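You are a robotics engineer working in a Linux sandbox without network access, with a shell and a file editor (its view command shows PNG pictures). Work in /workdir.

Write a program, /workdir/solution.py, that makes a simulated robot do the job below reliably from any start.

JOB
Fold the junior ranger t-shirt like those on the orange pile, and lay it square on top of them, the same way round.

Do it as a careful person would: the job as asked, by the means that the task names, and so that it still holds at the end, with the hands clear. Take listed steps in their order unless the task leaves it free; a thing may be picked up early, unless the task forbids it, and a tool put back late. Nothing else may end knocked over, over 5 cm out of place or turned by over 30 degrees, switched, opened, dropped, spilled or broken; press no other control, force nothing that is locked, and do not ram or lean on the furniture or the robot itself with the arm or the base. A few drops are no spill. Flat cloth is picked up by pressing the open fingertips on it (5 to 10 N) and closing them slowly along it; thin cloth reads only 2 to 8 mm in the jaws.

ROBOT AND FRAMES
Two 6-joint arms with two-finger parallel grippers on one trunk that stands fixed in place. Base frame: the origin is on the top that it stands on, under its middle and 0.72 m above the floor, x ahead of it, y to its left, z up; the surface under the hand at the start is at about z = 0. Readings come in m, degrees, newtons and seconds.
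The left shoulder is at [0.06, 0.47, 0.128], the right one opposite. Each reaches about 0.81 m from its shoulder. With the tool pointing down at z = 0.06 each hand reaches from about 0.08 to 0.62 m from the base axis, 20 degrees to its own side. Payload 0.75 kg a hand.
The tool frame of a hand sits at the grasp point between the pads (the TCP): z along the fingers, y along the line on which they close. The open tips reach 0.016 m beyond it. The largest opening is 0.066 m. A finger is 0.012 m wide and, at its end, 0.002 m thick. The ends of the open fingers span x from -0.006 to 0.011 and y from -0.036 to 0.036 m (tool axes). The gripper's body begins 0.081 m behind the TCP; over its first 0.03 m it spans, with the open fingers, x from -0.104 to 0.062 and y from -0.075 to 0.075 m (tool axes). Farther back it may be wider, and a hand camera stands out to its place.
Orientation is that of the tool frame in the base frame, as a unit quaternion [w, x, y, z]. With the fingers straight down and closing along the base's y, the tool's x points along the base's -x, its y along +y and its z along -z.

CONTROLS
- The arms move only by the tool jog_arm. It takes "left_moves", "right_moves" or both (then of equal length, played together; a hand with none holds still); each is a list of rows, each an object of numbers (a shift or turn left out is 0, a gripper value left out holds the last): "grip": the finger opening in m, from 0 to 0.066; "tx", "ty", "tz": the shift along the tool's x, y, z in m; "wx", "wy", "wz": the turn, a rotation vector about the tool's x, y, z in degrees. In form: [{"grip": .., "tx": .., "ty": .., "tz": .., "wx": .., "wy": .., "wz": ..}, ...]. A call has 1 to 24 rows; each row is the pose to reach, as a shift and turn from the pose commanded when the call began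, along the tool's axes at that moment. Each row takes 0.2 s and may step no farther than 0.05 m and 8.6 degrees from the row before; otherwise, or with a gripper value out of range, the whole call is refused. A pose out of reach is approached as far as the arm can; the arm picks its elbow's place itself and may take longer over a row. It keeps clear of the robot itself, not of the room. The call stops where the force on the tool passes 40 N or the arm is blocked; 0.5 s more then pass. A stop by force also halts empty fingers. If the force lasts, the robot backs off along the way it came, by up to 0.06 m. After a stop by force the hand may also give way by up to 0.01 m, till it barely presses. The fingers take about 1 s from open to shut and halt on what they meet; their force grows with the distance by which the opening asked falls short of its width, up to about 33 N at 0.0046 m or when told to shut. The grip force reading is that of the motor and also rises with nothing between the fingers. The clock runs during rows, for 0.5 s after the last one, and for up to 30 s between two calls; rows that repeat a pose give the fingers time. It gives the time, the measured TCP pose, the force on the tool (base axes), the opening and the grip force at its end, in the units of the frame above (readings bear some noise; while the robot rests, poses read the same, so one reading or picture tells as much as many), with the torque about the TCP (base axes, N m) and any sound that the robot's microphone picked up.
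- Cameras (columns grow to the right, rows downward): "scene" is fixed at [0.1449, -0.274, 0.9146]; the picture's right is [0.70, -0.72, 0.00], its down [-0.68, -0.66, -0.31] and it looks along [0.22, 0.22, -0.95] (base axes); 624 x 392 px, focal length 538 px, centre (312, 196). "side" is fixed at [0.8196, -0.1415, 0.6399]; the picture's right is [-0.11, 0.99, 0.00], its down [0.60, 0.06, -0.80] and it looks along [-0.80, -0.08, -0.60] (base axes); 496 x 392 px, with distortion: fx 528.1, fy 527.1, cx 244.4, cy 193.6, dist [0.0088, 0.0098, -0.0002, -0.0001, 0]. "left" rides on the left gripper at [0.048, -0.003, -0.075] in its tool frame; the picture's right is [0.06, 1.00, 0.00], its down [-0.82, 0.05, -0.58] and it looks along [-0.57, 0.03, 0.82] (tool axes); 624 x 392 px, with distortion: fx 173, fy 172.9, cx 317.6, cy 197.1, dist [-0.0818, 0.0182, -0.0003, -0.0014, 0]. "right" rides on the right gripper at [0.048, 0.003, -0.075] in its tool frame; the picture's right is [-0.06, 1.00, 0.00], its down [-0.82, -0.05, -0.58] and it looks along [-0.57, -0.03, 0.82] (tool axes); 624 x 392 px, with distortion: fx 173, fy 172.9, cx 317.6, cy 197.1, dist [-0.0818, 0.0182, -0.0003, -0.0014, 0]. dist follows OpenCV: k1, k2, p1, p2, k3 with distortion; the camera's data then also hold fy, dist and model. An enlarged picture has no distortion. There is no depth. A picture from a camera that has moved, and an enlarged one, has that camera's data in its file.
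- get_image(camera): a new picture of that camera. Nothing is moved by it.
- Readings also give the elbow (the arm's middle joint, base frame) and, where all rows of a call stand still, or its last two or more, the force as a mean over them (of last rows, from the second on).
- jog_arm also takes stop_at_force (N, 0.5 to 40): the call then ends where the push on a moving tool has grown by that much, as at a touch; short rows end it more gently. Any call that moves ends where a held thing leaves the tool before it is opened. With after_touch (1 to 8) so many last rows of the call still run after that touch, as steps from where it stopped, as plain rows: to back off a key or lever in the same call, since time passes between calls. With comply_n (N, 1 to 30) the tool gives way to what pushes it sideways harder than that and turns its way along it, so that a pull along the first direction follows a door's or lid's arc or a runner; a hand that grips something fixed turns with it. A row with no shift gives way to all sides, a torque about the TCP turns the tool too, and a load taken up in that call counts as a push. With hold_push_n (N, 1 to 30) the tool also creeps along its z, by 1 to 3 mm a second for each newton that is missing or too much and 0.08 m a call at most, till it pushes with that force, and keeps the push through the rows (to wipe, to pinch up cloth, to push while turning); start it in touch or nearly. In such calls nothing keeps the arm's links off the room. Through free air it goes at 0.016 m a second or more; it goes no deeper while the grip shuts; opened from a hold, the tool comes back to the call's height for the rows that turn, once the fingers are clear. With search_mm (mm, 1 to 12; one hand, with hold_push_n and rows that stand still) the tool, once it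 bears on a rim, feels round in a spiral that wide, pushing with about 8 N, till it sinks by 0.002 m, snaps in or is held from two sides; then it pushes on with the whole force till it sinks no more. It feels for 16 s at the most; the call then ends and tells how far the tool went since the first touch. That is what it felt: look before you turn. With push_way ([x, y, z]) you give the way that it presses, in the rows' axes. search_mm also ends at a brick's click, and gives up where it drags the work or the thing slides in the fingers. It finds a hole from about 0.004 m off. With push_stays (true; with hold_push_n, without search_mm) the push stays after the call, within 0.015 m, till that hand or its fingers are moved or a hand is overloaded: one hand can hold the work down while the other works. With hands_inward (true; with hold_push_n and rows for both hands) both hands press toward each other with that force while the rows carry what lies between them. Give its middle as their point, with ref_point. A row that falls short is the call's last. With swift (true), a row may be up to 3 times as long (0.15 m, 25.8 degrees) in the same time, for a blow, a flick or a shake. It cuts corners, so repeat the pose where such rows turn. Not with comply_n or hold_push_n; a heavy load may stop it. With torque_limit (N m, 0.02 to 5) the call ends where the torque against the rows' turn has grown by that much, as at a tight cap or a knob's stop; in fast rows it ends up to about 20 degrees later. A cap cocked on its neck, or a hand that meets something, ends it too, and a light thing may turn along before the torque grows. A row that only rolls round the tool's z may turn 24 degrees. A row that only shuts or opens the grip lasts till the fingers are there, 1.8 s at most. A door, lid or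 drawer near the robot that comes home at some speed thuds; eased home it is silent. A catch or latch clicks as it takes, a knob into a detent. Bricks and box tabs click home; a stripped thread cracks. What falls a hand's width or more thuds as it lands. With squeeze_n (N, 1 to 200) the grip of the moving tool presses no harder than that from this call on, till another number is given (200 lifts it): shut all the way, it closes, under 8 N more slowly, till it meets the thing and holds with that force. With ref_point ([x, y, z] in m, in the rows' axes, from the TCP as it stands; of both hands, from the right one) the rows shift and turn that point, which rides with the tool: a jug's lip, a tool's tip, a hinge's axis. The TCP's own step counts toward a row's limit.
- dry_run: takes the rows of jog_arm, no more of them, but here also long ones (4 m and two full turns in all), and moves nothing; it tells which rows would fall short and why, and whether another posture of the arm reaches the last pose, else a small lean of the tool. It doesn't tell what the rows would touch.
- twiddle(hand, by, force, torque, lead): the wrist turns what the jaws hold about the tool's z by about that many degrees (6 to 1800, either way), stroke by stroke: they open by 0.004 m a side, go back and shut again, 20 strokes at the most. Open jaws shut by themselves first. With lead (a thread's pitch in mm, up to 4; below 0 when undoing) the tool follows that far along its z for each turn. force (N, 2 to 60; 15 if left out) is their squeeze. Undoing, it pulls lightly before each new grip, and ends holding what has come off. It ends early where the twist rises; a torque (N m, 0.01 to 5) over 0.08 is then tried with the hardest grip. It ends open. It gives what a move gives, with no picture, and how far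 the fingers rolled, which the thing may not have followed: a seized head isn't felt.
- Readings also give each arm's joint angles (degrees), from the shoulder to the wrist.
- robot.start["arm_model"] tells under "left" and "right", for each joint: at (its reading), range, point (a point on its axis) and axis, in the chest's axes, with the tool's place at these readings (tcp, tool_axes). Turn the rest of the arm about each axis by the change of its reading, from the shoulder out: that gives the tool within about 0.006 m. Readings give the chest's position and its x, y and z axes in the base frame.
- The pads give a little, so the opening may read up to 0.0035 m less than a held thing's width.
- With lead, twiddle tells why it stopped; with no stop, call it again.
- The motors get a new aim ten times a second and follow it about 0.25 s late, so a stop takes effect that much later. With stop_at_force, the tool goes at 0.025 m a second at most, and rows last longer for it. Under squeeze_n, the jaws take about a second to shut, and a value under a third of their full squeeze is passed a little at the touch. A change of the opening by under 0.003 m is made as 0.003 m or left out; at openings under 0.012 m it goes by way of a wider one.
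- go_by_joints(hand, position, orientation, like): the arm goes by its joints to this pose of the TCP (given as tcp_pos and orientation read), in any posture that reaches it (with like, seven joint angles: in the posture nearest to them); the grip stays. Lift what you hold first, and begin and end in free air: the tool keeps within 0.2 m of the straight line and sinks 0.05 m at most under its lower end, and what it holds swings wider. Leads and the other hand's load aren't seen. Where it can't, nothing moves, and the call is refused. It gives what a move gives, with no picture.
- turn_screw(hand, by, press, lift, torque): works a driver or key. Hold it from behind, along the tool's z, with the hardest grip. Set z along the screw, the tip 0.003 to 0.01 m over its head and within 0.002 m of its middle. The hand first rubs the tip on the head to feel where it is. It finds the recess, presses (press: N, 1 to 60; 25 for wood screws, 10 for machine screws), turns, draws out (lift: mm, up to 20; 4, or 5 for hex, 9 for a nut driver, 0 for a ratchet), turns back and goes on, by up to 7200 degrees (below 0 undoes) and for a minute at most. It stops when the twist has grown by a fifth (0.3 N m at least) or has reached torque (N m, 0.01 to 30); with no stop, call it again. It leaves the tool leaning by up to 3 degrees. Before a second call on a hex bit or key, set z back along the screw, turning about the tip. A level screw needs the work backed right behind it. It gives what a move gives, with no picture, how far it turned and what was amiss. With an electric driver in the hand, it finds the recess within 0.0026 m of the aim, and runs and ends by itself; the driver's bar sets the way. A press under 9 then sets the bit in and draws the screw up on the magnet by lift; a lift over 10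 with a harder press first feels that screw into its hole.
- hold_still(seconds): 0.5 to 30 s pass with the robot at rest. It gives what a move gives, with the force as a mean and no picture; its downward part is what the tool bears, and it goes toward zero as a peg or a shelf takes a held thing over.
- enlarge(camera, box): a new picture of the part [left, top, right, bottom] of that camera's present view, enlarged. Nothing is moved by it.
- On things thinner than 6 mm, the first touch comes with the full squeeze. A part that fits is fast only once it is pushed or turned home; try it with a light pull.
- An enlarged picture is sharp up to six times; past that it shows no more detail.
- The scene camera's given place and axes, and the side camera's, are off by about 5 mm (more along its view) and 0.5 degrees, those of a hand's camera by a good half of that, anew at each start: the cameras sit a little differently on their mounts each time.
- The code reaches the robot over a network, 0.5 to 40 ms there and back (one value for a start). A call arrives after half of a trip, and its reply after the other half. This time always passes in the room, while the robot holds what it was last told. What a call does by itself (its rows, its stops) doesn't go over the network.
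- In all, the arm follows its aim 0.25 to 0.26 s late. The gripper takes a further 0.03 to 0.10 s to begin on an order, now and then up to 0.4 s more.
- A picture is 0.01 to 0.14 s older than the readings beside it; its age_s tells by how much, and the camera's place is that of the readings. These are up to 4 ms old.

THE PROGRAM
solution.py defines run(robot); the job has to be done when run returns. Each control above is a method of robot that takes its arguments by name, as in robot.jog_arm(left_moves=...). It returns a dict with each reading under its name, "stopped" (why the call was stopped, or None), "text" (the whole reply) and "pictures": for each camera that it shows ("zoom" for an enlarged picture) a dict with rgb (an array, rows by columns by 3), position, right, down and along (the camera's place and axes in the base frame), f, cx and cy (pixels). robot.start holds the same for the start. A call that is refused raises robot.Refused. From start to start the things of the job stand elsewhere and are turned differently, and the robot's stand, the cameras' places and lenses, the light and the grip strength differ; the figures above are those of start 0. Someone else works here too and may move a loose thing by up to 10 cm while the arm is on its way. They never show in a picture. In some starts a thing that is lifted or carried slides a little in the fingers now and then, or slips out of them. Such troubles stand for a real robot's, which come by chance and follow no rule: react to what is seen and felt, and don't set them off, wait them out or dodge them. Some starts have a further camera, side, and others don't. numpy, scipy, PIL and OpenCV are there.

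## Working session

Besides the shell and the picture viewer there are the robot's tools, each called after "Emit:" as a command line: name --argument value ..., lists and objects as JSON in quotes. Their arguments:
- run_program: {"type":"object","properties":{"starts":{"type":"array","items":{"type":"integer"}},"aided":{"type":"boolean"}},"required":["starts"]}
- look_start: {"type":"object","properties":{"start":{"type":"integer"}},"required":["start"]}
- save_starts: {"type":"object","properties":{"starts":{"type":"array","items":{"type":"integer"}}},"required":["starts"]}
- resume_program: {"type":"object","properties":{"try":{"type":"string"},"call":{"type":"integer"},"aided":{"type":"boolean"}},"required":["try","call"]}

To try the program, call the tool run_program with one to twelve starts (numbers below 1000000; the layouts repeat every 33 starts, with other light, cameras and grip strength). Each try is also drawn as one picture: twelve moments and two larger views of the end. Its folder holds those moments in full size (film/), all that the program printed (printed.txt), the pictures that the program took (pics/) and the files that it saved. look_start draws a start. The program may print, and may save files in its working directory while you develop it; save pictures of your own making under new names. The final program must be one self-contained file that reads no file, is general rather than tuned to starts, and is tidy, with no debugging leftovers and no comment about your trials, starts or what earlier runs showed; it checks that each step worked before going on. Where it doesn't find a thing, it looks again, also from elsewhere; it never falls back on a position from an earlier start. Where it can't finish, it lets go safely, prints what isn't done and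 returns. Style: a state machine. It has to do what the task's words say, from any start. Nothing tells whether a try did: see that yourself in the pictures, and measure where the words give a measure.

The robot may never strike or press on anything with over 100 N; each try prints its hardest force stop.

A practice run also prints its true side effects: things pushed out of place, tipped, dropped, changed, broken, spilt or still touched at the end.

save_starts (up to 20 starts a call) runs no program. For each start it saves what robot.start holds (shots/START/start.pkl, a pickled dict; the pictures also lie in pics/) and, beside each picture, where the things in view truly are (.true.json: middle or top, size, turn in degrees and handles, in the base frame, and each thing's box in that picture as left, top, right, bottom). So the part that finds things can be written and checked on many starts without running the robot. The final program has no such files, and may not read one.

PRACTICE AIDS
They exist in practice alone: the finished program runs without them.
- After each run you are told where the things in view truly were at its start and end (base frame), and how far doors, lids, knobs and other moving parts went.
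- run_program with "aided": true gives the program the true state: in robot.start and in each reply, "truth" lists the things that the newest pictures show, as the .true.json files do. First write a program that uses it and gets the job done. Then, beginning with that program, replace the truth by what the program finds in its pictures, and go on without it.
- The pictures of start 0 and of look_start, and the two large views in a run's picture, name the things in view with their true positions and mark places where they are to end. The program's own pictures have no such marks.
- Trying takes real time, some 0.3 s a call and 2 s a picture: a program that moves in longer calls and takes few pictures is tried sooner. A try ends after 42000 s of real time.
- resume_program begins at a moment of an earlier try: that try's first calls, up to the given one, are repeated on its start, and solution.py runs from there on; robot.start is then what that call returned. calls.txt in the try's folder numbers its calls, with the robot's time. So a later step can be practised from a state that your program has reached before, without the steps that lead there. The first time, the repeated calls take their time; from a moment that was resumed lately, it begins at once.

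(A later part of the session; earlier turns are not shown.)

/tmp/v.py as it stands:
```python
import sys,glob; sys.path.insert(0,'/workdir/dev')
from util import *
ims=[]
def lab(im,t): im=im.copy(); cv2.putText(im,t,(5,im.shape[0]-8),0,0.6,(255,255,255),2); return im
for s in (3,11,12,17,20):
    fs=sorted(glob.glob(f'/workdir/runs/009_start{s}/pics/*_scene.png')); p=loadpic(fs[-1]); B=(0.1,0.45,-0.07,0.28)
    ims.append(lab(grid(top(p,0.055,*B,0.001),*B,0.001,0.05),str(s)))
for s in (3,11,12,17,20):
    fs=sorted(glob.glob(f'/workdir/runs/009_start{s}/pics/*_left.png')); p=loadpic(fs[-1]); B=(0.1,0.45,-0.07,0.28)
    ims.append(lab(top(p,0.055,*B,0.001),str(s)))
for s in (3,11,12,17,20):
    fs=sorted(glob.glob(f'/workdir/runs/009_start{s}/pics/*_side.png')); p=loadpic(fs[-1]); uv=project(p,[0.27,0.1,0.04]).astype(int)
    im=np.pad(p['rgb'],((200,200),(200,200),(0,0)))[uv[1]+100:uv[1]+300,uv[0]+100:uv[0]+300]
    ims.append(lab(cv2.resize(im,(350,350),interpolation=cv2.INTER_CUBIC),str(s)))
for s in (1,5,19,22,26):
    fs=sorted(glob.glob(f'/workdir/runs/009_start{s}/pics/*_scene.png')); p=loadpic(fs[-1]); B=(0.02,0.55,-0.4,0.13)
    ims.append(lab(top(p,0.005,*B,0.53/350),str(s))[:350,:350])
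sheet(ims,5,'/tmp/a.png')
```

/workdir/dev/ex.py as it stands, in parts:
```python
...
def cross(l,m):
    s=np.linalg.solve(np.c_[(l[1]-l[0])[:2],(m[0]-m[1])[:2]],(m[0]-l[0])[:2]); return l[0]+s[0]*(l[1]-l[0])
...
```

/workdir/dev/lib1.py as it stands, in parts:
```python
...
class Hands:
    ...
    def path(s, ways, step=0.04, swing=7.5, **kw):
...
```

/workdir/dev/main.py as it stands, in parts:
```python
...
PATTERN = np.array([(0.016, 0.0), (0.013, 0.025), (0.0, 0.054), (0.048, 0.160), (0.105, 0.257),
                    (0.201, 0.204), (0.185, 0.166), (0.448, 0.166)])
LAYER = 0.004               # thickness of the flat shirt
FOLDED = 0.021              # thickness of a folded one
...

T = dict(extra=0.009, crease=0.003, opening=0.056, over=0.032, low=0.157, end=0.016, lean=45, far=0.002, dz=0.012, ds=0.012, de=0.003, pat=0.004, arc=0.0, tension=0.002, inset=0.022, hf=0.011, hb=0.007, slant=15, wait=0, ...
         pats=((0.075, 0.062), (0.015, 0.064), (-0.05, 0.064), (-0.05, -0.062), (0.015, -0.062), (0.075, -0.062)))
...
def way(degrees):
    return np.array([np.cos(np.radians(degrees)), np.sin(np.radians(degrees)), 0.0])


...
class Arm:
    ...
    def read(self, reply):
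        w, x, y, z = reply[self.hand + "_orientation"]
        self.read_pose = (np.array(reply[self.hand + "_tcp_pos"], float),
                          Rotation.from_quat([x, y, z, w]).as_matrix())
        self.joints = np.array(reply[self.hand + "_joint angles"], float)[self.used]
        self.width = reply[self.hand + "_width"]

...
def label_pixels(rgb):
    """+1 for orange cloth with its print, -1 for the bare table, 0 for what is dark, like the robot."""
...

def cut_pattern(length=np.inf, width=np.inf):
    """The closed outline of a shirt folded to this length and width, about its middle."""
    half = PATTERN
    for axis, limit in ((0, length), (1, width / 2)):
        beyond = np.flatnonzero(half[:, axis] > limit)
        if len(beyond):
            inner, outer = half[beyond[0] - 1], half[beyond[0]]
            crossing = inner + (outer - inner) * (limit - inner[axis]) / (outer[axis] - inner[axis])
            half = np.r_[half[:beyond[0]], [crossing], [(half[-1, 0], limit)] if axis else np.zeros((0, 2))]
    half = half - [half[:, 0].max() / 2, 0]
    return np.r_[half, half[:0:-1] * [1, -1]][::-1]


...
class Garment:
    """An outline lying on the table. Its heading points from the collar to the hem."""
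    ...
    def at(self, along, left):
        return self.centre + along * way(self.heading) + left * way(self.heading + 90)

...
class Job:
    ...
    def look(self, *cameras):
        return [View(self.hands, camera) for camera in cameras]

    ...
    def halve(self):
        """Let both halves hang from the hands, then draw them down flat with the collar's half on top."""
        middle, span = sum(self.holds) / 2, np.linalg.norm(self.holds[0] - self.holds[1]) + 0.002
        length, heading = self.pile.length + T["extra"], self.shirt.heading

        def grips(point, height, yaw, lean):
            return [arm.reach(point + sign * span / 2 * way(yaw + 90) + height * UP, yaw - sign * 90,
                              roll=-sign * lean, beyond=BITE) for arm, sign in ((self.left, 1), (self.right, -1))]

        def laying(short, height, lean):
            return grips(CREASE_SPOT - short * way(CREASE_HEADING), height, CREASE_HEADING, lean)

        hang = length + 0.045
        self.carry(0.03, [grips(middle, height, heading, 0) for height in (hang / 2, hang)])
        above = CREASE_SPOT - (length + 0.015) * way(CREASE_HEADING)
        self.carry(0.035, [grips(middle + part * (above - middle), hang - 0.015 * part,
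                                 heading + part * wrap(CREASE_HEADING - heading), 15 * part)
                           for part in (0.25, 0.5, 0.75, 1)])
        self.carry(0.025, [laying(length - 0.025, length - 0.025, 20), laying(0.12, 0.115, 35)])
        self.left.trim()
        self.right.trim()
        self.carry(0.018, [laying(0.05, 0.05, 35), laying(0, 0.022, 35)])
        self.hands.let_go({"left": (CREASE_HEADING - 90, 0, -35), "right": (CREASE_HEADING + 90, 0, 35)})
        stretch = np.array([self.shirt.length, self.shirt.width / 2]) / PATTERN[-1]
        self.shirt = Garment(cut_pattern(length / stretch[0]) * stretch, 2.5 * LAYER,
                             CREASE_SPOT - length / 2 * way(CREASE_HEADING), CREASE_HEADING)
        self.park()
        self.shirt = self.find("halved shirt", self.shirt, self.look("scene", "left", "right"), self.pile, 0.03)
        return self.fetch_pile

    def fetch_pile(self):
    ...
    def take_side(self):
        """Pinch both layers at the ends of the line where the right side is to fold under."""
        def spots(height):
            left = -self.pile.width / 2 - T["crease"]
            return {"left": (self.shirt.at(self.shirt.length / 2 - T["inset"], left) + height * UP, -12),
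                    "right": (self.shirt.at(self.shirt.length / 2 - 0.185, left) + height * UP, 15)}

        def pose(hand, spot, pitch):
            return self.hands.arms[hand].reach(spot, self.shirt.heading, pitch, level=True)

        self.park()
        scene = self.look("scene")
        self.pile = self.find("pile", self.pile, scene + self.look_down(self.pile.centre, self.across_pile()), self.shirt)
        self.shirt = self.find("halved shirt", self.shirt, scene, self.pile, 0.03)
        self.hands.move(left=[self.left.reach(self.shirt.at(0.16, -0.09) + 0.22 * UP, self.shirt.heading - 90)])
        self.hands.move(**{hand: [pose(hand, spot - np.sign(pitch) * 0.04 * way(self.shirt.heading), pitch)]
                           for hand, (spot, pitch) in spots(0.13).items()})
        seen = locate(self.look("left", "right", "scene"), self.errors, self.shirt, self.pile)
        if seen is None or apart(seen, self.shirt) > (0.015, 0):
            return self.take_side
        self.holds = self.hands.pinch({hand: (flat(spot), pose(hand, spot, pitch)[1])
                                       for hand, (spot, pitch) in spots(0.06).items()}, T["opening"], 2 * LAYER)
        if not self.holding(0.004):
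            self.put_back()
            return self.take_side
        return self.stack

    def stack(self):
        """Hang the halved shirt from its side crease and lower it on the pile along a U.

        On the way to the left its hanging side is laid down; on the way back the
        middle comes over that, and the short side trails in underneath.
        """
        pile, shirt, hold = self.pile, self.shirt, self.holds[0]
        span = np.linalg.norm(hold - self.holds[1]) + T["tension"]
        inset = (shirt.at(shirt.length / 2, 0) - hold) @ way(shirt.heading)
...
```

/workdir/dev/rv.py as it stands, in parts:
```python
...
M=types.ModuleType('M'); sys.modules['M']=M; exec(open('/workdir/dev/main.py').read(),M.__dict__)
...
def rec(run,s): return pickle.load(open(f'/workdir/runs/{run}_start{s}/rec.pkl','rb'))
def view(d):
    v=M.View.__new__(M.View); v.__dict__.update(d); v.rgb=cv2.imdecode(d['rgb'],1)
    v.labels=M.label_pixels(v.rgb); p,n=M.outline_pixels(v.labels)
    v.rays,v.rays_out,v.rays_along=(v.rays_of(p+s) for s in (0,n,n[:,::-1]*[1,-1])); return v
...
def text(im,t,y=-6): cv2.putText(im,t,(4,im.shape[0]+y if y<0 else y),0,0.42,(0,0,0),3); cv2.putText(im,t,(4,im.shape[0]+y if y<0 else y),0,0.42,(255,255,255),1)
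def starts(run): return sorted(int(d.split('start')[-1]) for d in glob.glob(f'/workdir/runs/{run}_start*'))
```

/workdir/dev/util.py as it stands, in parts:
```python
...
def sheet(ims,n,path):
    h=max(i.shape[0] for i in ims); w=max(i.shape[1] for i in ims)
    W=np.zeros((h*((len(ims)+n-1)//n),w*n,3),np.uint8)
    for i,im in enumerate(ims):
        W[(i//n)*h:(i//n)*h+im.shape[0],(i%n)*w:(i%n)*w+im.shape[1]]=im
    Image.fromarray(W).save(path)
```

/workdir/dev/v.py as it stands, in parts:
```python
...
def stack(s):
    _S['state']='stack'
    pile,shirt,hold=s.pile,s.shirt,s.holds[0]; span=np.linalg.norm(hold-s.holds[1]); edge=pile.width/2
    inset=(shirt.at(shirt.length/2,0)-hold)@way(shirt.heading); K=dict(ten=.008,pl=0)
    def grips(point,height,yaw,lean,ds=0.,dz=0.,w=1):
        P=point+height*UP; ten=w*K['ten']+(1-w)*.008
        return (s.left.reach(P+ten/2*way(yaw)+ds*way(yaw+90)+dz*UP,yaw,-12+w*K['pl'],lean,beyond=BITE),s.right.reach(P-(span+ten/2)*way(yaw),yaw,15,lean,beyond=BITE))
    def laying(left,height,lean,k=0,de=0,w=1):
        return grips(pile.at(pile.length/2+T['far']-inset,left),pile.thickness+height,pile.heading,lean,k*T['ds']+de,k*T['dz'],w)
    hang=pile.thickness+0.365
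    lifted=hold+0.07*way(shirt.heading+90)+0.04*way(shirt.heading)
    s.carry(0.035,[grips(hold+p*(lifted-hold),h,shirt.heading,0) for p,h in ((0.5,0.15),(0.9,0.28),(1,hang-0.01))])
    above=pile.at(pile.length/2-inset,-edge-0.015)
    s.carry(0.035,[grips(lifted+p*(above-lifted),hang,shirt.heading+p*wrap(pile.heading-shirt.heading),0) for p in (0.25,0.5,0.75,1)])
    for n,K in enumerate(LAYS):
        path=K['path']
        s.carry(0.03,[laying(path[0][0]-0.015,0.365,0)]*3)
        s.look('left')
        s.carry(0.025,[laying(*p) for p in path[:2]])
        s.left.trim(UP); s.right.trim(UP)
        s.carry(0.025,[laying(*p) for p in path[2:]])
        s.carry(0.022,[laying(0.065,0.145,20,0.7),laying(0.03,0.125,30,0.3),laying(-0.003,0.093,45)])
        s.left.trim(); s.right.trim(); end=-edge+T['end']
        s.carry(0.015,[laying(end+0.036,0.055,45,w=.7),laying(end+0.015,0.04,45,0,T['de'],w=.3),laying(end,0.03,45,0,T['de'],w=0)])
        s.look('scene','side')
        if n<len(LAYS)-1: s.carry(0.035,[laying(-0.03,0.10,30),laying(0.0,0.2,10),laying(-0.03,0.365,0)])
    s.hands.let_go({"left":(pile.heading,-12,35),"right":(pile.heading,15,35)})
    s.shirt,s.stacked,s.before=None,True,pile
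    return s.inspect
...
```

```bash
cd /workdir/dev && python3 - <<'E'
s=open('main.py').read()
s=s.replace('''LAYER = 0.004  ''','''# The same once it has hung from its middle, which tucks the ends of its sleeves under.
TUCKED = np.r_[PATTERN[:4], [(0.07, 0.2), (0.15, 0.212), (0.185, 0.19), (0.19, 0.166)], PATTERN[-1:]]
LAYER = 0.004  ''')
s=s.replace('''def cut_pattern(length=np.inf, width=np.inf):
    """The closed outline of a shirt folded to this length and width, about its middle."""
    half = PATTERN
''','''def cut_pattern(length=np.inf, width=np.inf, half=PATTERN):
    """The closed outline of a shirt folded to this length and width, about its middle."""
''')
s=s.replace("Garment(cut_pattern(length / stretch[0]) * stretch, 2.5 * LAYER,","Garment(cut_pattern(length / stretch[0], half=TUCKED) * stretch, 2.5 * LAYER,")
s=s.replace('''self.look("scene", "left", "right"), self.pile, 0.03)
        return self.fetch_pile''','''self.look("scene", "left", "right"), self.pile,
                               (0.03, 0.003))
        return self.fetch_pile''')
s=s.replace('''self.shirt, scene, self.pile, 0.03)''','''self.shirt, scene, self.pile)''')
open('main.py','w').write(s)
v=open('v.py').read()
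a=v.index('PLAIN='); b=v.index('def stack')
v=v[:a]+'''def drag(x,h): return [(-0.125,0.30,0,0),(-0.06,0.235,5,0.3),(0.03,0.19,10,0.6),(x,h,20,1)]
LOW=[(-0.14,0.29,0,0),(-0.08,0.21,5,0.3),(0.02,0.15,10,0.6),(0.16,0.125,22,1),(0.11,0.145,20,1)]
LAYS=[dict(path=drag(0.16,0.157),ten=.014,pl=0,ds=.012,dz=.012),dict(path=drag(0.148,0.14),ten=.008,pl=0,ds=.012,dz=.028),
      dict(path=LOW,ten=.010,pl=0,ds=.024,dz=.012),dict(path=drag(0.14,0.157),ten=.008,pl=0,ds=.028,dz=.012)]
'''+v[b:]
v=v.replace("K=dict(ten=.008,pl=0)","K=dict(ten=.008,pl=0,ds=0,dz=0)").replace("k*T['ds']+de,k*T['dz']","k*K['ds']+de,k*K['dz']")
a=v.index('VAR='); b=v.index('def drag')
v=v[:a]+"VAR={k:dict(opening=.066 if k%2 else .056,inset=.02) for k in range(33)}\n"+v[b:]
open('v.py','w').write(v)
E
./mk.sh dev/main.py dev/ids.py dev/v.py dev/h.py && python3 fake.py 2 3 2>&1 | cut -c1-150 | head -20
```

```text
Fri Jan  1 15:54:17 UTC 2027
2 t 181 last tidy pushes 3 jump 28
    measure_pile 9.0 left [0.411 0.078 0.162] [  48.   36.   48.    1.   95. -109.] miss 0.000 jump 28 low 0.241
3 t 154 last tidy pushes 1 jump 27
    measure_pile 9.0 left [0.411 0.078 0.162] [  48.   36.   48.    1.   95. -109.] miss 0.000 jump 27 low 0.241
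```

Emit:
run_program --starts '[34,46,47,48,49,50,51,52,53,54,55,43]' --aided true

```text
start 34: the program ran to its end; ended at 188 s after 120 calls; force stops 0; side effects: ranger pile was pushed out of place; picture: runs/018_start34/film.png
truly, at the start (base frame, m): orange t-shirt middle [0.264, -0.101, 0.002], its own corners (two of the hem, then the upper outer ends) [[0.525, -0.216, 0.002], [0.456, 0.11, 0.002], [0.099, 0.122, 0.003], [0.204, -0.372, 0.003]], the middle of its top edge [0.066, -0.143, 0.002], 100% lying open; folded orange t-shirt middle [0.283, 0.332, 0.031], turned 112.0 degrees; folded orange t-shirt middle [0.286, 0.329, 0.01], turned 110.0 degrees
truly, at the end (base frame, m): orange t-shirt middle [0.266, 0.123, 0.055], its own corners (two of the hem, then the upper outer ends) [[0.165, 0.076, 0.043], [0.181, 0.123, 0.043], [0.276, 0.092, 0.042], [0.233, 0.153, 0.059]], the middle of its top edge [0.154, 0.092, 0.055], 28% lying open; folded orange t-shirt middle [0.253, 0.11, 0.031], turned 105.0 degrees; folded orange t-shirt middle [0.255, 0.11, 0.01], turned 103.0 degrees

start 46: the program ran to its end; ended at 201 s after 129 calls; force stops 0; side effects: ranger pile was pushed out of place; picture: runs/018_start46/film.png
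truly, at the start (base frame, m): orange t-shirt middle [0.264, -0.101, 0.002], its own corners (two of the hem, then the upper outer ends) [[0.525, -0.216, 0.002], [0.456, 0.11, 0.002], [0.099, 0.122, 0.003], [0.204, -0.372, 0.003]], the middle of its top edge [0.066, -0.143, 0.002], 100% lying open; folded orange t-shirt middle [0.358, 0.368, 0.031], turned 93.0 degrees; folded orange t-shirt middle [0.358, 0.363, 0.01], turned 90.0 degrees
truly, at the end (base frame, m): orange t-shirt middle [0.274, 0.125, 0.055], its own corners (two of the hem, then the upper outer ends) [[0.18, 0.085, 0.043], [0.193, 0.139, 0.043], [0.257, 0.086, 0.043], [0.234, 0.164, 0.051]], the middle of its top edge [0.163, 0.099, 0.044], 28% lying open; folded orange t-shirt middle [0.258, 0.118, 0.031], turned 101.0 degrees; folded orange t-shirt middle [0.256, 0.115, 0.01], turned 101.0 degrees

start 47: the program ran to its end; ended at 174 s after 110 calls; force stops 0; side effects: ranger pile was pushed out of place; picture: runs/018_start47/film.png
truly, at the start (base frame, m): orange t-shirt middle [0.264, -0.101, 0.002], its own corners (two of the hem, then the upper outer ends) [[0.525, -0.216, 0.002], [0.456, 0.11, 0.002], [0.099, 0.122, 0.003], [0.204, -0.372, 0.003]], the middle of its top edge [0.066, -0.143, 0.002], 100% lying open; folded orange t-shirt middle [0.271, 0.258, 0.031], turned 80.0 degrees; folded orange t-shirt middle [0.273, 0.259, 0.01], turned 78.0 degrees
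truly, at the end (base frame, m): orange t-shirt middle [0.279, 0.132, 0.053], its own corners (two of the hem, then the upper outer ends) [[0.19, 0.092, 0.043], [0.179, 0.136, 0.043], [0.26, 0.08, 0.043], [0.246, 0.171, 0.052]], the middle of its top edge [0.169, 0.104, 0.052], 28% lying open; folded orange t-shirt middle [0.273, 0.123, 0.031], turned 104.0 degrees; folded orange t-shirt middle [0.272, 0.122, 0.01], turned 103.0 degrees

start 48: the program ran to its end; ended at 180 s after 111 calls; force stops 0; side effects: ranger pile was pushed out of place; picture: runs/018_start48/film.png
truly, at the start (base frame, m): orange t-shirt middle [0.264, -0.101, 0.002], its own corners (two of the hem, then the upper outer ends) [[0.525, -0.216, 0.002], [0.456, 0.11, 0.002], [0.099, 0.122, 0.003], [0.204, -0.372, 0.003]], the middle of its top edge [0.066, -0.143, 0.002], 100% lying open; folded orange t-shirt middle [0.29, 0.304, 0.031], turned 71.0 degrees; folded orange t-shirt middle [0.292, 0.298, 0.01], turned 69.0 degrees
truly, at the end (base frame, m): orange t-shirt middle [0.286, 0.129, 0.053], its own corners (two of the hem, then the upper outer ends) [[0.201, 0.078, 0.043], [0.207, 0.126, 0.044], [0.262, 0.075, 0.043], [0.255, 0.164, 0.051]], the middle of its top edge [0.173, 0.094, 0.044], 29% lying open; folded orange t-shirt middle [0.278, 0.122, 0.031], turned 104.0 degrees; folded orange t-shirt middle [0.276, 0.121, 0.01], turned 104.0 degrees

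start 49: the program ran to its end; ended at 198 s after 127 calls; force stops 0; side effects: ranger pile was pushed out of place; picture: runs/018_start49/film.png
truly, at the start (base frame, m): orange t-shirt middle [0.264, -0.101, 0.002], its own corners (two of the hem, then the upper outer ends) [[0.525, -0.216, 0.002], [0.456, 0.11, 0.002], [0.099, 0.122, 0.003], [0.204, -0.372, 0.003]], the middle of its top edge [0.066, -0.143, 0.002], 100% lying open; folded orange t-shirt middle [0.338, 0.371, 0.031], turned 71.0 degrees; folded orange t-shirt middle [0.34, 0.365, 0.01], turned 68.0 degrees
truly, at the end (base frame, m): orange t-shirt middle [0.272, 0.123, 0.053], its own corners (two of the hem, then the upper outer ends) [[0.171, 0.077, 0.043], [0.192, 0.124, 0.043], [0.26, 0.077, 0.043], [0.243, 0.169, 0.051]], the middle of its top edge [0.16, 0.086, 0.047], 28% lying open; folded orange t-shirt middle [0.257, 0.111, 0.031], turned 103.0 degrees; folded orange t-shirt middle [0.254, 0.108, 0.01], turned 103.0 degrees

start 50: the program ran to its end; ended at 184 s after 120 calls; force stops 0; side effects: ranger pile was pushed out of place; picture: runs/018_start50/film.png
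truly, at the start (base frame, m): orange t-shirt middle [0.264, -0.101, 0.002], its own corners (two of the hem, then the upper outer ends) [[0.525, -0.216, 0.002], [0.456, 0.11, 0.002], [0.099, 0.122, 0.003], [0.204, -0.372, 0.003]], the middle of its top edge [0.066, -0.143, 0.002], 100% lying open; folded orange t-shirt middle [0.286, 0.334, 0.031], turned 99.0 degrees; folded orange t-shirt middle [0.287, 0.325, 0.01], turned 97.0 degrees
truly, at the end (base frame, m): orange t-shirt middle [0.264, 0.118, 0.054], its own corners (two of the hem, then the upper outer ends) [[0.164, 0.061, 0.043], [0.188, 0.124, 0.043], [0.239, 0.077, 0.043], [0.233, 0.146, 0.051]], the middle of its top edge [0.154, 0.083, 0.051], 29% lying open; folded orange t-shirt middle [0.254, 0.113, 0.031], turned 103.0 degrees; folded orange t-shirt middle [0.254, 0.111, 0.01], turned 103.0 degrees

start 51: the program ran to its end; ended at 197 s after 127 calls; force stops 0; side effects: ranger pile was pushed out of place; picture: runs/018_start51/film.png
truly, at the start (base frame, m): orange t-shirt middle [0.264, -0.101, 0.002], its own corners (two of the hem, then the upper outer ends) [[0.525, -0.216, 0.002], [0.456, 0.11, 0.002], [0.099, 0.122, 0.003], [0.204, -0.372, 0.003]], the middle of its top edge [0.066, -0.143, 0.002], 100% lying open; folded orange t-shirt middle [0.371, 0.34, 0.031], turned 95.0 degrees; folded orange t-shirt middle [0.371, 0.334, 0.01], turned 92.0 degrees
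truly, at the end (base frame, m): orange t-shirt middle [0.269, 0.123, 0.052], its own corners (two of the hem, then the upper outer ends) [[0.18, 0.08, 0.043], [0.192, 0.127, 0.043], [0.253, 0.074, 0.043], [0.229, 0.16, 0.051]], the middle of its top edge [0.155, 0.092, 0.044], 29% lying open; folded orange t-shirt middle [0.258, 0.112, 0.031], turned 104.0 degrees; folded orange t-shirt middle [0.257, 0.11, 0.01], turned 103.0 degrees

start 52: the program ran to its end; ended at 200 s after 125 calls; force stops 0; side effects: ranger pile was pushed out of place; picture: runs/018_start52/film.png
truly, at the start (base frame, m): orange t-shirt middle [0.264, -0.101, 0.002], its own corners (two of the hem, then the upper outer ends) [[0.525, -0.216, 0.002], [0.456, 0.11, 0.002], [0.099, 0.122, 0.003], [0.204, -0.372, 0.003]], the middle of its top edge [0.066, -0.143, 0.002], 100% lying open; folded orange t-shirt middle [0.343, 0.284, 0.031], turned 111.0 degrees; folded orange t-shirt middle [0.346, 0.28, 0.01], turned 108.0 degrees
truly, at the end (base frame, m): orange t-shirt middle [0.268, 0.118, 0.054], its own corners (two of the hem, then the upper outer ends) [[0.176, 0.08, 0.043], [0.178, 0.128, 0.043], [0.266, 0.077, 0.043], [0.225, 0.144, 0.053]], the middle of its top edge [0.157, 0.088, 0.048], 29% lying open; folded orange t-shirt middle [0.258, 0.113, 0.031], turned 103.0 degrees; folded orange t-shirt middle [0.257, 0.111, 0.01], turned 103.0 degrees

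start 53: the program ran to its end; ended at 191 s after 125 calls; force stops 0; side effects: ranger pile was pushed out of place; picture: runs/018_start53/film.png
truly, at the start (base frame, m): orange t-shirt middle [0.264, -0.101, 0.002], its own corners (two of the hem, then the upper outer ends) [[0.525, -0.216, 0.002], [0.456, 0.11, 0.002], [0.099, 0.122, 0.003], [0.204, -0.372, 0.003]], the middle of its top edge [0.066, -0.143, 0.002], 100% lying open; folded orange t-shirt middle [0.306, 0.282, 0.031], turned 105.0 degrees; folded orange t-shirt middle [0.307, 0.273, 0.01], turned 103.0 degrees
truly, at the end (base frame, m): orange t-shirt middle [0.271, 0.124, 0.053], its own corners (two of the hem, then the upper outer ends) [[0.169, 0.077, 0.043], [0.202, 0.119, 0.043], [0.268, 0.08, 0.043], [0.231, 0.161, 0.051]], the middle of its top edge [0.157, 0.102, 0.051], 28% lying open; folded orange t-shirt middle [0.252, 0.112, 0.031], turned 103.0 degrees; folded orange t-shirt middle [0.251, 0.11, 0.01], turned 103.0 degrees

start 54: the program ran to its end; ended at 204 s after 128 calls; force stops 0; side effects: ranger pile was pushed out of place; picture: runs/018_start54/film.png
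truly, at the start (base frame, m): orange t-shirt middle [0.264, -0.101, 0.002], its own corners (two of the hem, then the upper outer ends) [[0.525, -0.216, 0.002], [0.456, 0.11, 0.002], [0.099, 0.122, 0.003], [0.204, -0.372, 0.003]], the middle of its top edge [0.066, -0.143, 0.002], 100% lying open; folded orange t-shirt middle [0.38, 0.366, 0.031], turned 96.0 degrees; folded orange t-shirt middle [0.38, 0.359, 0.01], turned 94.0 degrees
truly, at the end (base frame, m): orange t-shirt middle [0.267, 0.127, 0.053], its own corners (two of the hem, then the upper outer ends) [[0.174, 0.074, 0.043], [0.182, 0.157, 0.043], [0.249, 0.096, 0.043], [0.218, 0.148, 0.047]], the middle of its top edge [0.156, 0.097, 0.043], 30% lying open; folded orange t-shirt middle [0.258, 0.118, 0.031], turned 103.0 degrees; folded orange t-shirt middle [0.256, 0.115, 0.01], turned 103.0 degrees

start 55: the program ran to its end; ended at 195 s after 125 calls; force stops 0; side effects: ranger pile was pushed out of place; picture: runs/018_start55/film.png
truly, at the start (base frame, m): orange t-shirt middle [0.264, -0.101, 0.002], its own corners (two of the hem, then the upper outer ends) [[0.525, -0.216, 0.002], [0.456, 0.11, 0.002], [0.099, 0.122, 0.003], [0.204, -0.372, 0.003]], the middle of its top edge [0.066, -0.143, 0.002], 100% lying open; folded orange t-shirt middle [0.318, 0.295, 0.031], turned 104.0 degrees; folded orange t-shirt middle [0.319, 0.286, 0.01], turned 101.0 degrees
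truly, at the end (base frame, m): orange t-shirt middle [0.264, 0.125, 0.054], its own corners (two of the hem, then the upper outer ends) [[0.17, 0.082, 0.043], [0.188, 0.121, 0.043], [0.254, 0.067, 0.043], [0.222, 0.163, 0.051]], the middle of its top edge [0.151, 0.097, 0.043], 28% lying open; folded orange t-shirt middle [0.257, 0.115, 0.031], turned 105.0 degrees; folded orange t-shirt middle [0.258, 0.115, 0.01], turned 104.0 degrees

start 43: the program ran to its end; ended at 186 s after 120 calls; force stops 0; side effects: ranger pile was pushed out of place; picture: runs/018_start43/film.png
truly, at the start (base frame, m): orange t-shirt middle [0.264, -0.101, 0.002], its own corners (two of the hem, then the upper outer ends) [[0.525, -0.216, 0.002], [0.456, 0.11, 0.002], [0.099, 0.122, 0.003], [0.204, -0.372, 0.003]], the middle of its top edge [0.066, -0.143, 0.002], 100% lying open; folded orange t-shirt middle [0.271, 0.313, 0.031], turned 111.0 degrees; folded orange t-shirt middle [0.273, 0.308, 0.01], turned 108.0 degrees
truly, at the end (base frame, m): orange t-shirt middle [0.272, 0.125, 0.052], its own corners (two of the hem, then the upper outer ends) [[0.182, 0.084, 0.043], [0.202, 0.13, 0.043], [0.269, 0.08, 0.043], [0.224, 0.153, 0.051]], the middle of its top edge [0.153, 0.106, 0.043], 30% lying open; folded orange t-shirt middle [0.248, 0.111, 0.031], turned 103.0 degrees; folded orange t-shirt middle [0.251, 0.11, 0.01], turned 101.0 degrees
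```

```bash
cd /workdir/dev && cat > w10.py <<'E'
"""statistics per lay"""
from rv import *
for run in sys.argv[1:]:
  X=[]
  for s in starts(run):
    R=rec(run,s); V=[d for d in R['views'] if d['state']=='stack' and d['camera']=='scene']+[d for d in R['views'] if d['state']=='inspect'][-1:]
    l=[l for l in R['loc'] if l['state']=='take_side' and l['garment']['thickness']>.015]
    if len(V)<5: continue
    P=sorted([t for t in R['views'][l[-1]['ids'][-1]]['truth'] if 'size' in t],key=lambda t:-t['centre'][2]); h=P[0]['yaw']-90; B=np.c_[M.way(h),M.way(h+90)]; f=lambda p:(np.array(p)-P[0]['centre'])@B*1000
    X.append([[t['lies_open']*1000,t['centre'][2]*1000,*f(t['neck']),*np.concatenate([f(c) for c in t['corners']])] for t in ([t for t in d['truth'] if 'size' not in t][0] for d in V)])
  X=np.array(X); print(run,X.shape,'open z | neck | FL | NL | NR | FR')
  for k in range(X.shape[1]): print(k,' '.join(f'{m:.0f}±{d:.0f}'+(' |' if i%2 else '') for i,(m,d) in enumerate(zip(X[:,k].mean(0),X[:,k].std(0)))))
E
python3 w10.py 017 018; python3 res3.py 018 >/dev/null
```

```text
017 (10, 5, 12) open z | neck | FL | NL | NR | FR
0 262±18 58±2 | -106±5 -1±6 | 99±13 85±13 | -93±7 94±6 | -102±9 -72±12 | 103±4 -74±5 |
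1 261±19 58±1 | -107±4 1±6 | 107±11 71±19 | -89±6 105±4 | -105±8 -70±13 | 104±3 -72±4 |
2 283±18 54±3 | -105±4 2±7 | 115±7 96±17 | -83±6 107±4 | -103±8 -72±13 | 103±4 -72±4 |
3 278±11 56±1 | -105±5 2±6 | 116±8 91±7 | -84±9 107±4 | -105±8 -70±13 | 103±4 -71±3 |
4 298±11 53±1 | -105±5 5±6 | 116±8 93±6 | -85±9 108±4 | -99±5 -87±5 | 99±5 -84±7 |
018 (12, 5, 12) open z | neck | FL | NL | NR | FR
0 273±5 56±1 | -102±5 1±6 | 117±9 92±4 | -87±8 103±5 | -100±7 -73±8 | 104±4 -71±3 |
1 256±9 56±1 | -99±5 2±7 | 125±8 77±6 | -82±8 95±4 | -101±9 -70±9 | 104±4 -71±3 |
2 257±7 56±1 | -101±6 1±7 | 123±10 81±5 | -86±7 93±6 | -99±7 -72±8 | 105±3 -69±3 |
3 271±8 56±1 | -102±5 0±6 | 120±9 93±5 | -85±9 101±3 | -99±7 -73±8 | 104±4 -70±2 |
4 287±7 53±1 | -102±5 4±7 | 120±9 93±6 | -87±8 101±3 | -95±5 -87±6 | 101±3 -83±4 |
```

View /tmp/a.png

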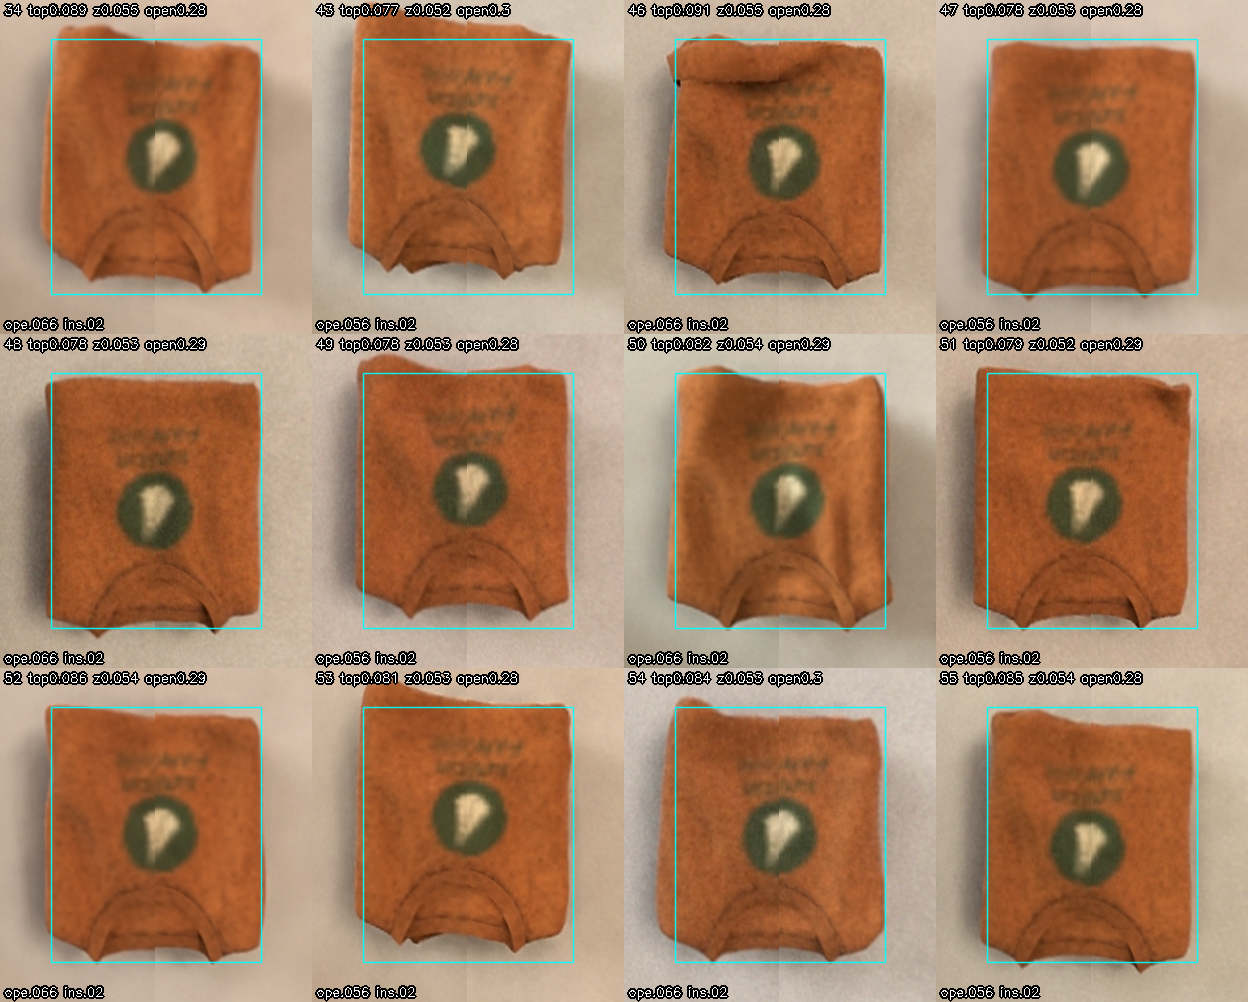

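```bash
cd /workdir/dev && cat > w11.py <<'E'
"""side views of the held lays"""
from rv import *
import os
if os.path.exists('/tmp/a.png'): os.remove('/tmp/a.png')
ims=[]; run=sys.argv[1]
for s in list(map(int,sys.argv[2:])) or starts(run):
    R=rec(run,s)
    d=[d for d in R['views'] if d['state']=='stack' and d['camera']=='left'][0]; im=cv2.imdecode(d['rgb'],1); m=M.label_pixels(im)>0
    ims.append(np.clip(im*(190/np.percentile(im[...,0][m],80)),0,255).astype(np.uint8)[0:220,270:550].copy())
    for i,d in enumerate([d for d in R['views'] if d['state']=='stack' and d['camera']=='side']):
        v=view(d); pos,A=v.position,v.axes; t=[t for t in d['truth'] if 'size' not in t][0]
        c=np.array(t['centre']); f=c-pos; f/=np.linalg.norm(f); dn=-M.UP+f*f[2]; dn/=np.linalg.norm(dn); rt=np.cross(dn,f)
        a,b=np.meshgrid(np.arange(-140,140)*0.0011,np.arange(-100,120)*0.0011)
        L=((c+a[...,None]*rt+b[...,None]*dn-pos).reshape(-1,3))@A
        px=cv2.projectPoints(L,np.zeros(3),np.zeros(3),v.lens,v.distortion)[0][:,0]
        im=cv2.remap(v.rgb,px.reshape(*a.shape,2).astype(np.float32),None,cv2.INTER_CUBIC); m=M.label_pixels(im)>0
        im=np.clip(im*(190/np.percentile(im[...,0][m],80)),0,255).astype(np.uint8)
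        text(im,f'{s} {i} open {t["lies_open"]}'); ims.append(im)
sheet(ims,5,'/tmp/a.png')
E
python3 w11.py 018 46 43 53 48
```

```text
(no output)
```

View /tmp/a.png

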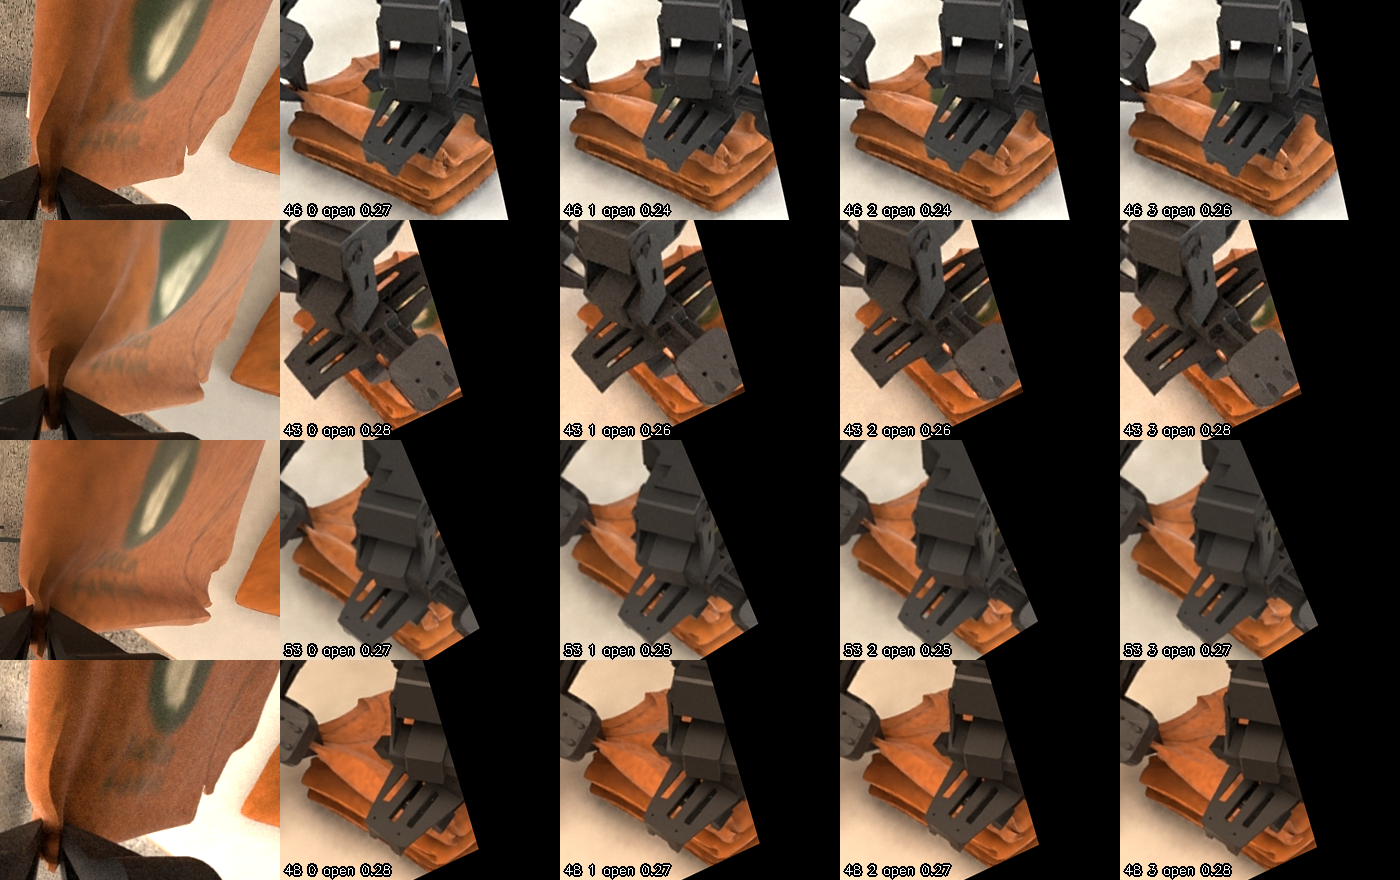

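```bash
cd /workdir/dev && python3 - <<'E'
s=open('main.py').read()
s=s.replace('''self.shirt.at(self.shirt.length / 2 - T["inset"], left) + height''','''self.shirt.at(self.shirt.length / 2 - T["inset"], left - T["skew"]) + height''')
s=s.replace("hf=0.011,","skew=0.004, hf=0.011,").replace("far=0.002","far=0.001").replace("crease=0.003","crease=0.001")
open('main.py','w').write(s)
v=open('v.py').read()
a=v.index('LAYS='); b=v.index('def stack')
v=v[:a]+'''LAYS=[dict(path=drag(0.135,0.157),ten=.012,pl=0,ds=.028,dz=.012,da=-.025),dict(path=drag(0.142,0.157),ten=.012,pl=0,ds=.024,dz=0,da=-.012),
      dict(path=drag(0.145,0.16),ten=.012,pl=0,ds=.012,dz=-.005,da=-.005),dict(path=drag(0.138,0.157),ten=.012,pl=0,ds=.026,dz=.006,da=-.018)]
'''+v[b:]
v=v.replace("ds=0,dz=0)","ds=0,dz=0,da=0)").replace("T['far']-inset,left)","T['far']-inset+k*K['da'],left)").replace("s.look('scene','side')","s.look('scene')")
open('v.py','w').write(v)
E
./mk.sh dev/main.py dev/ids.py dev/v.py dev/h.py && python3 fake.py 2 3 2>&1 | cut -c1-150 | head -20
```

```text
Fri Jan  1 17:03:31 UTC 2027
2 t 180 last tidy pushes 3 jump 28
    measure_pile 9.0 left [0.411 0.078 0.162] [  48.   36.   48.    1.   95. -109.] miss 0.000 jump 28 low 0.241
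3 t 153 last tidy pushes 1 jump 27
    measure_pile 9.0 left [0.411 0.078 0.162] [  48.   36.   48.    1.   95. -109.] miss 0.000 jump 27 low 0.241
```

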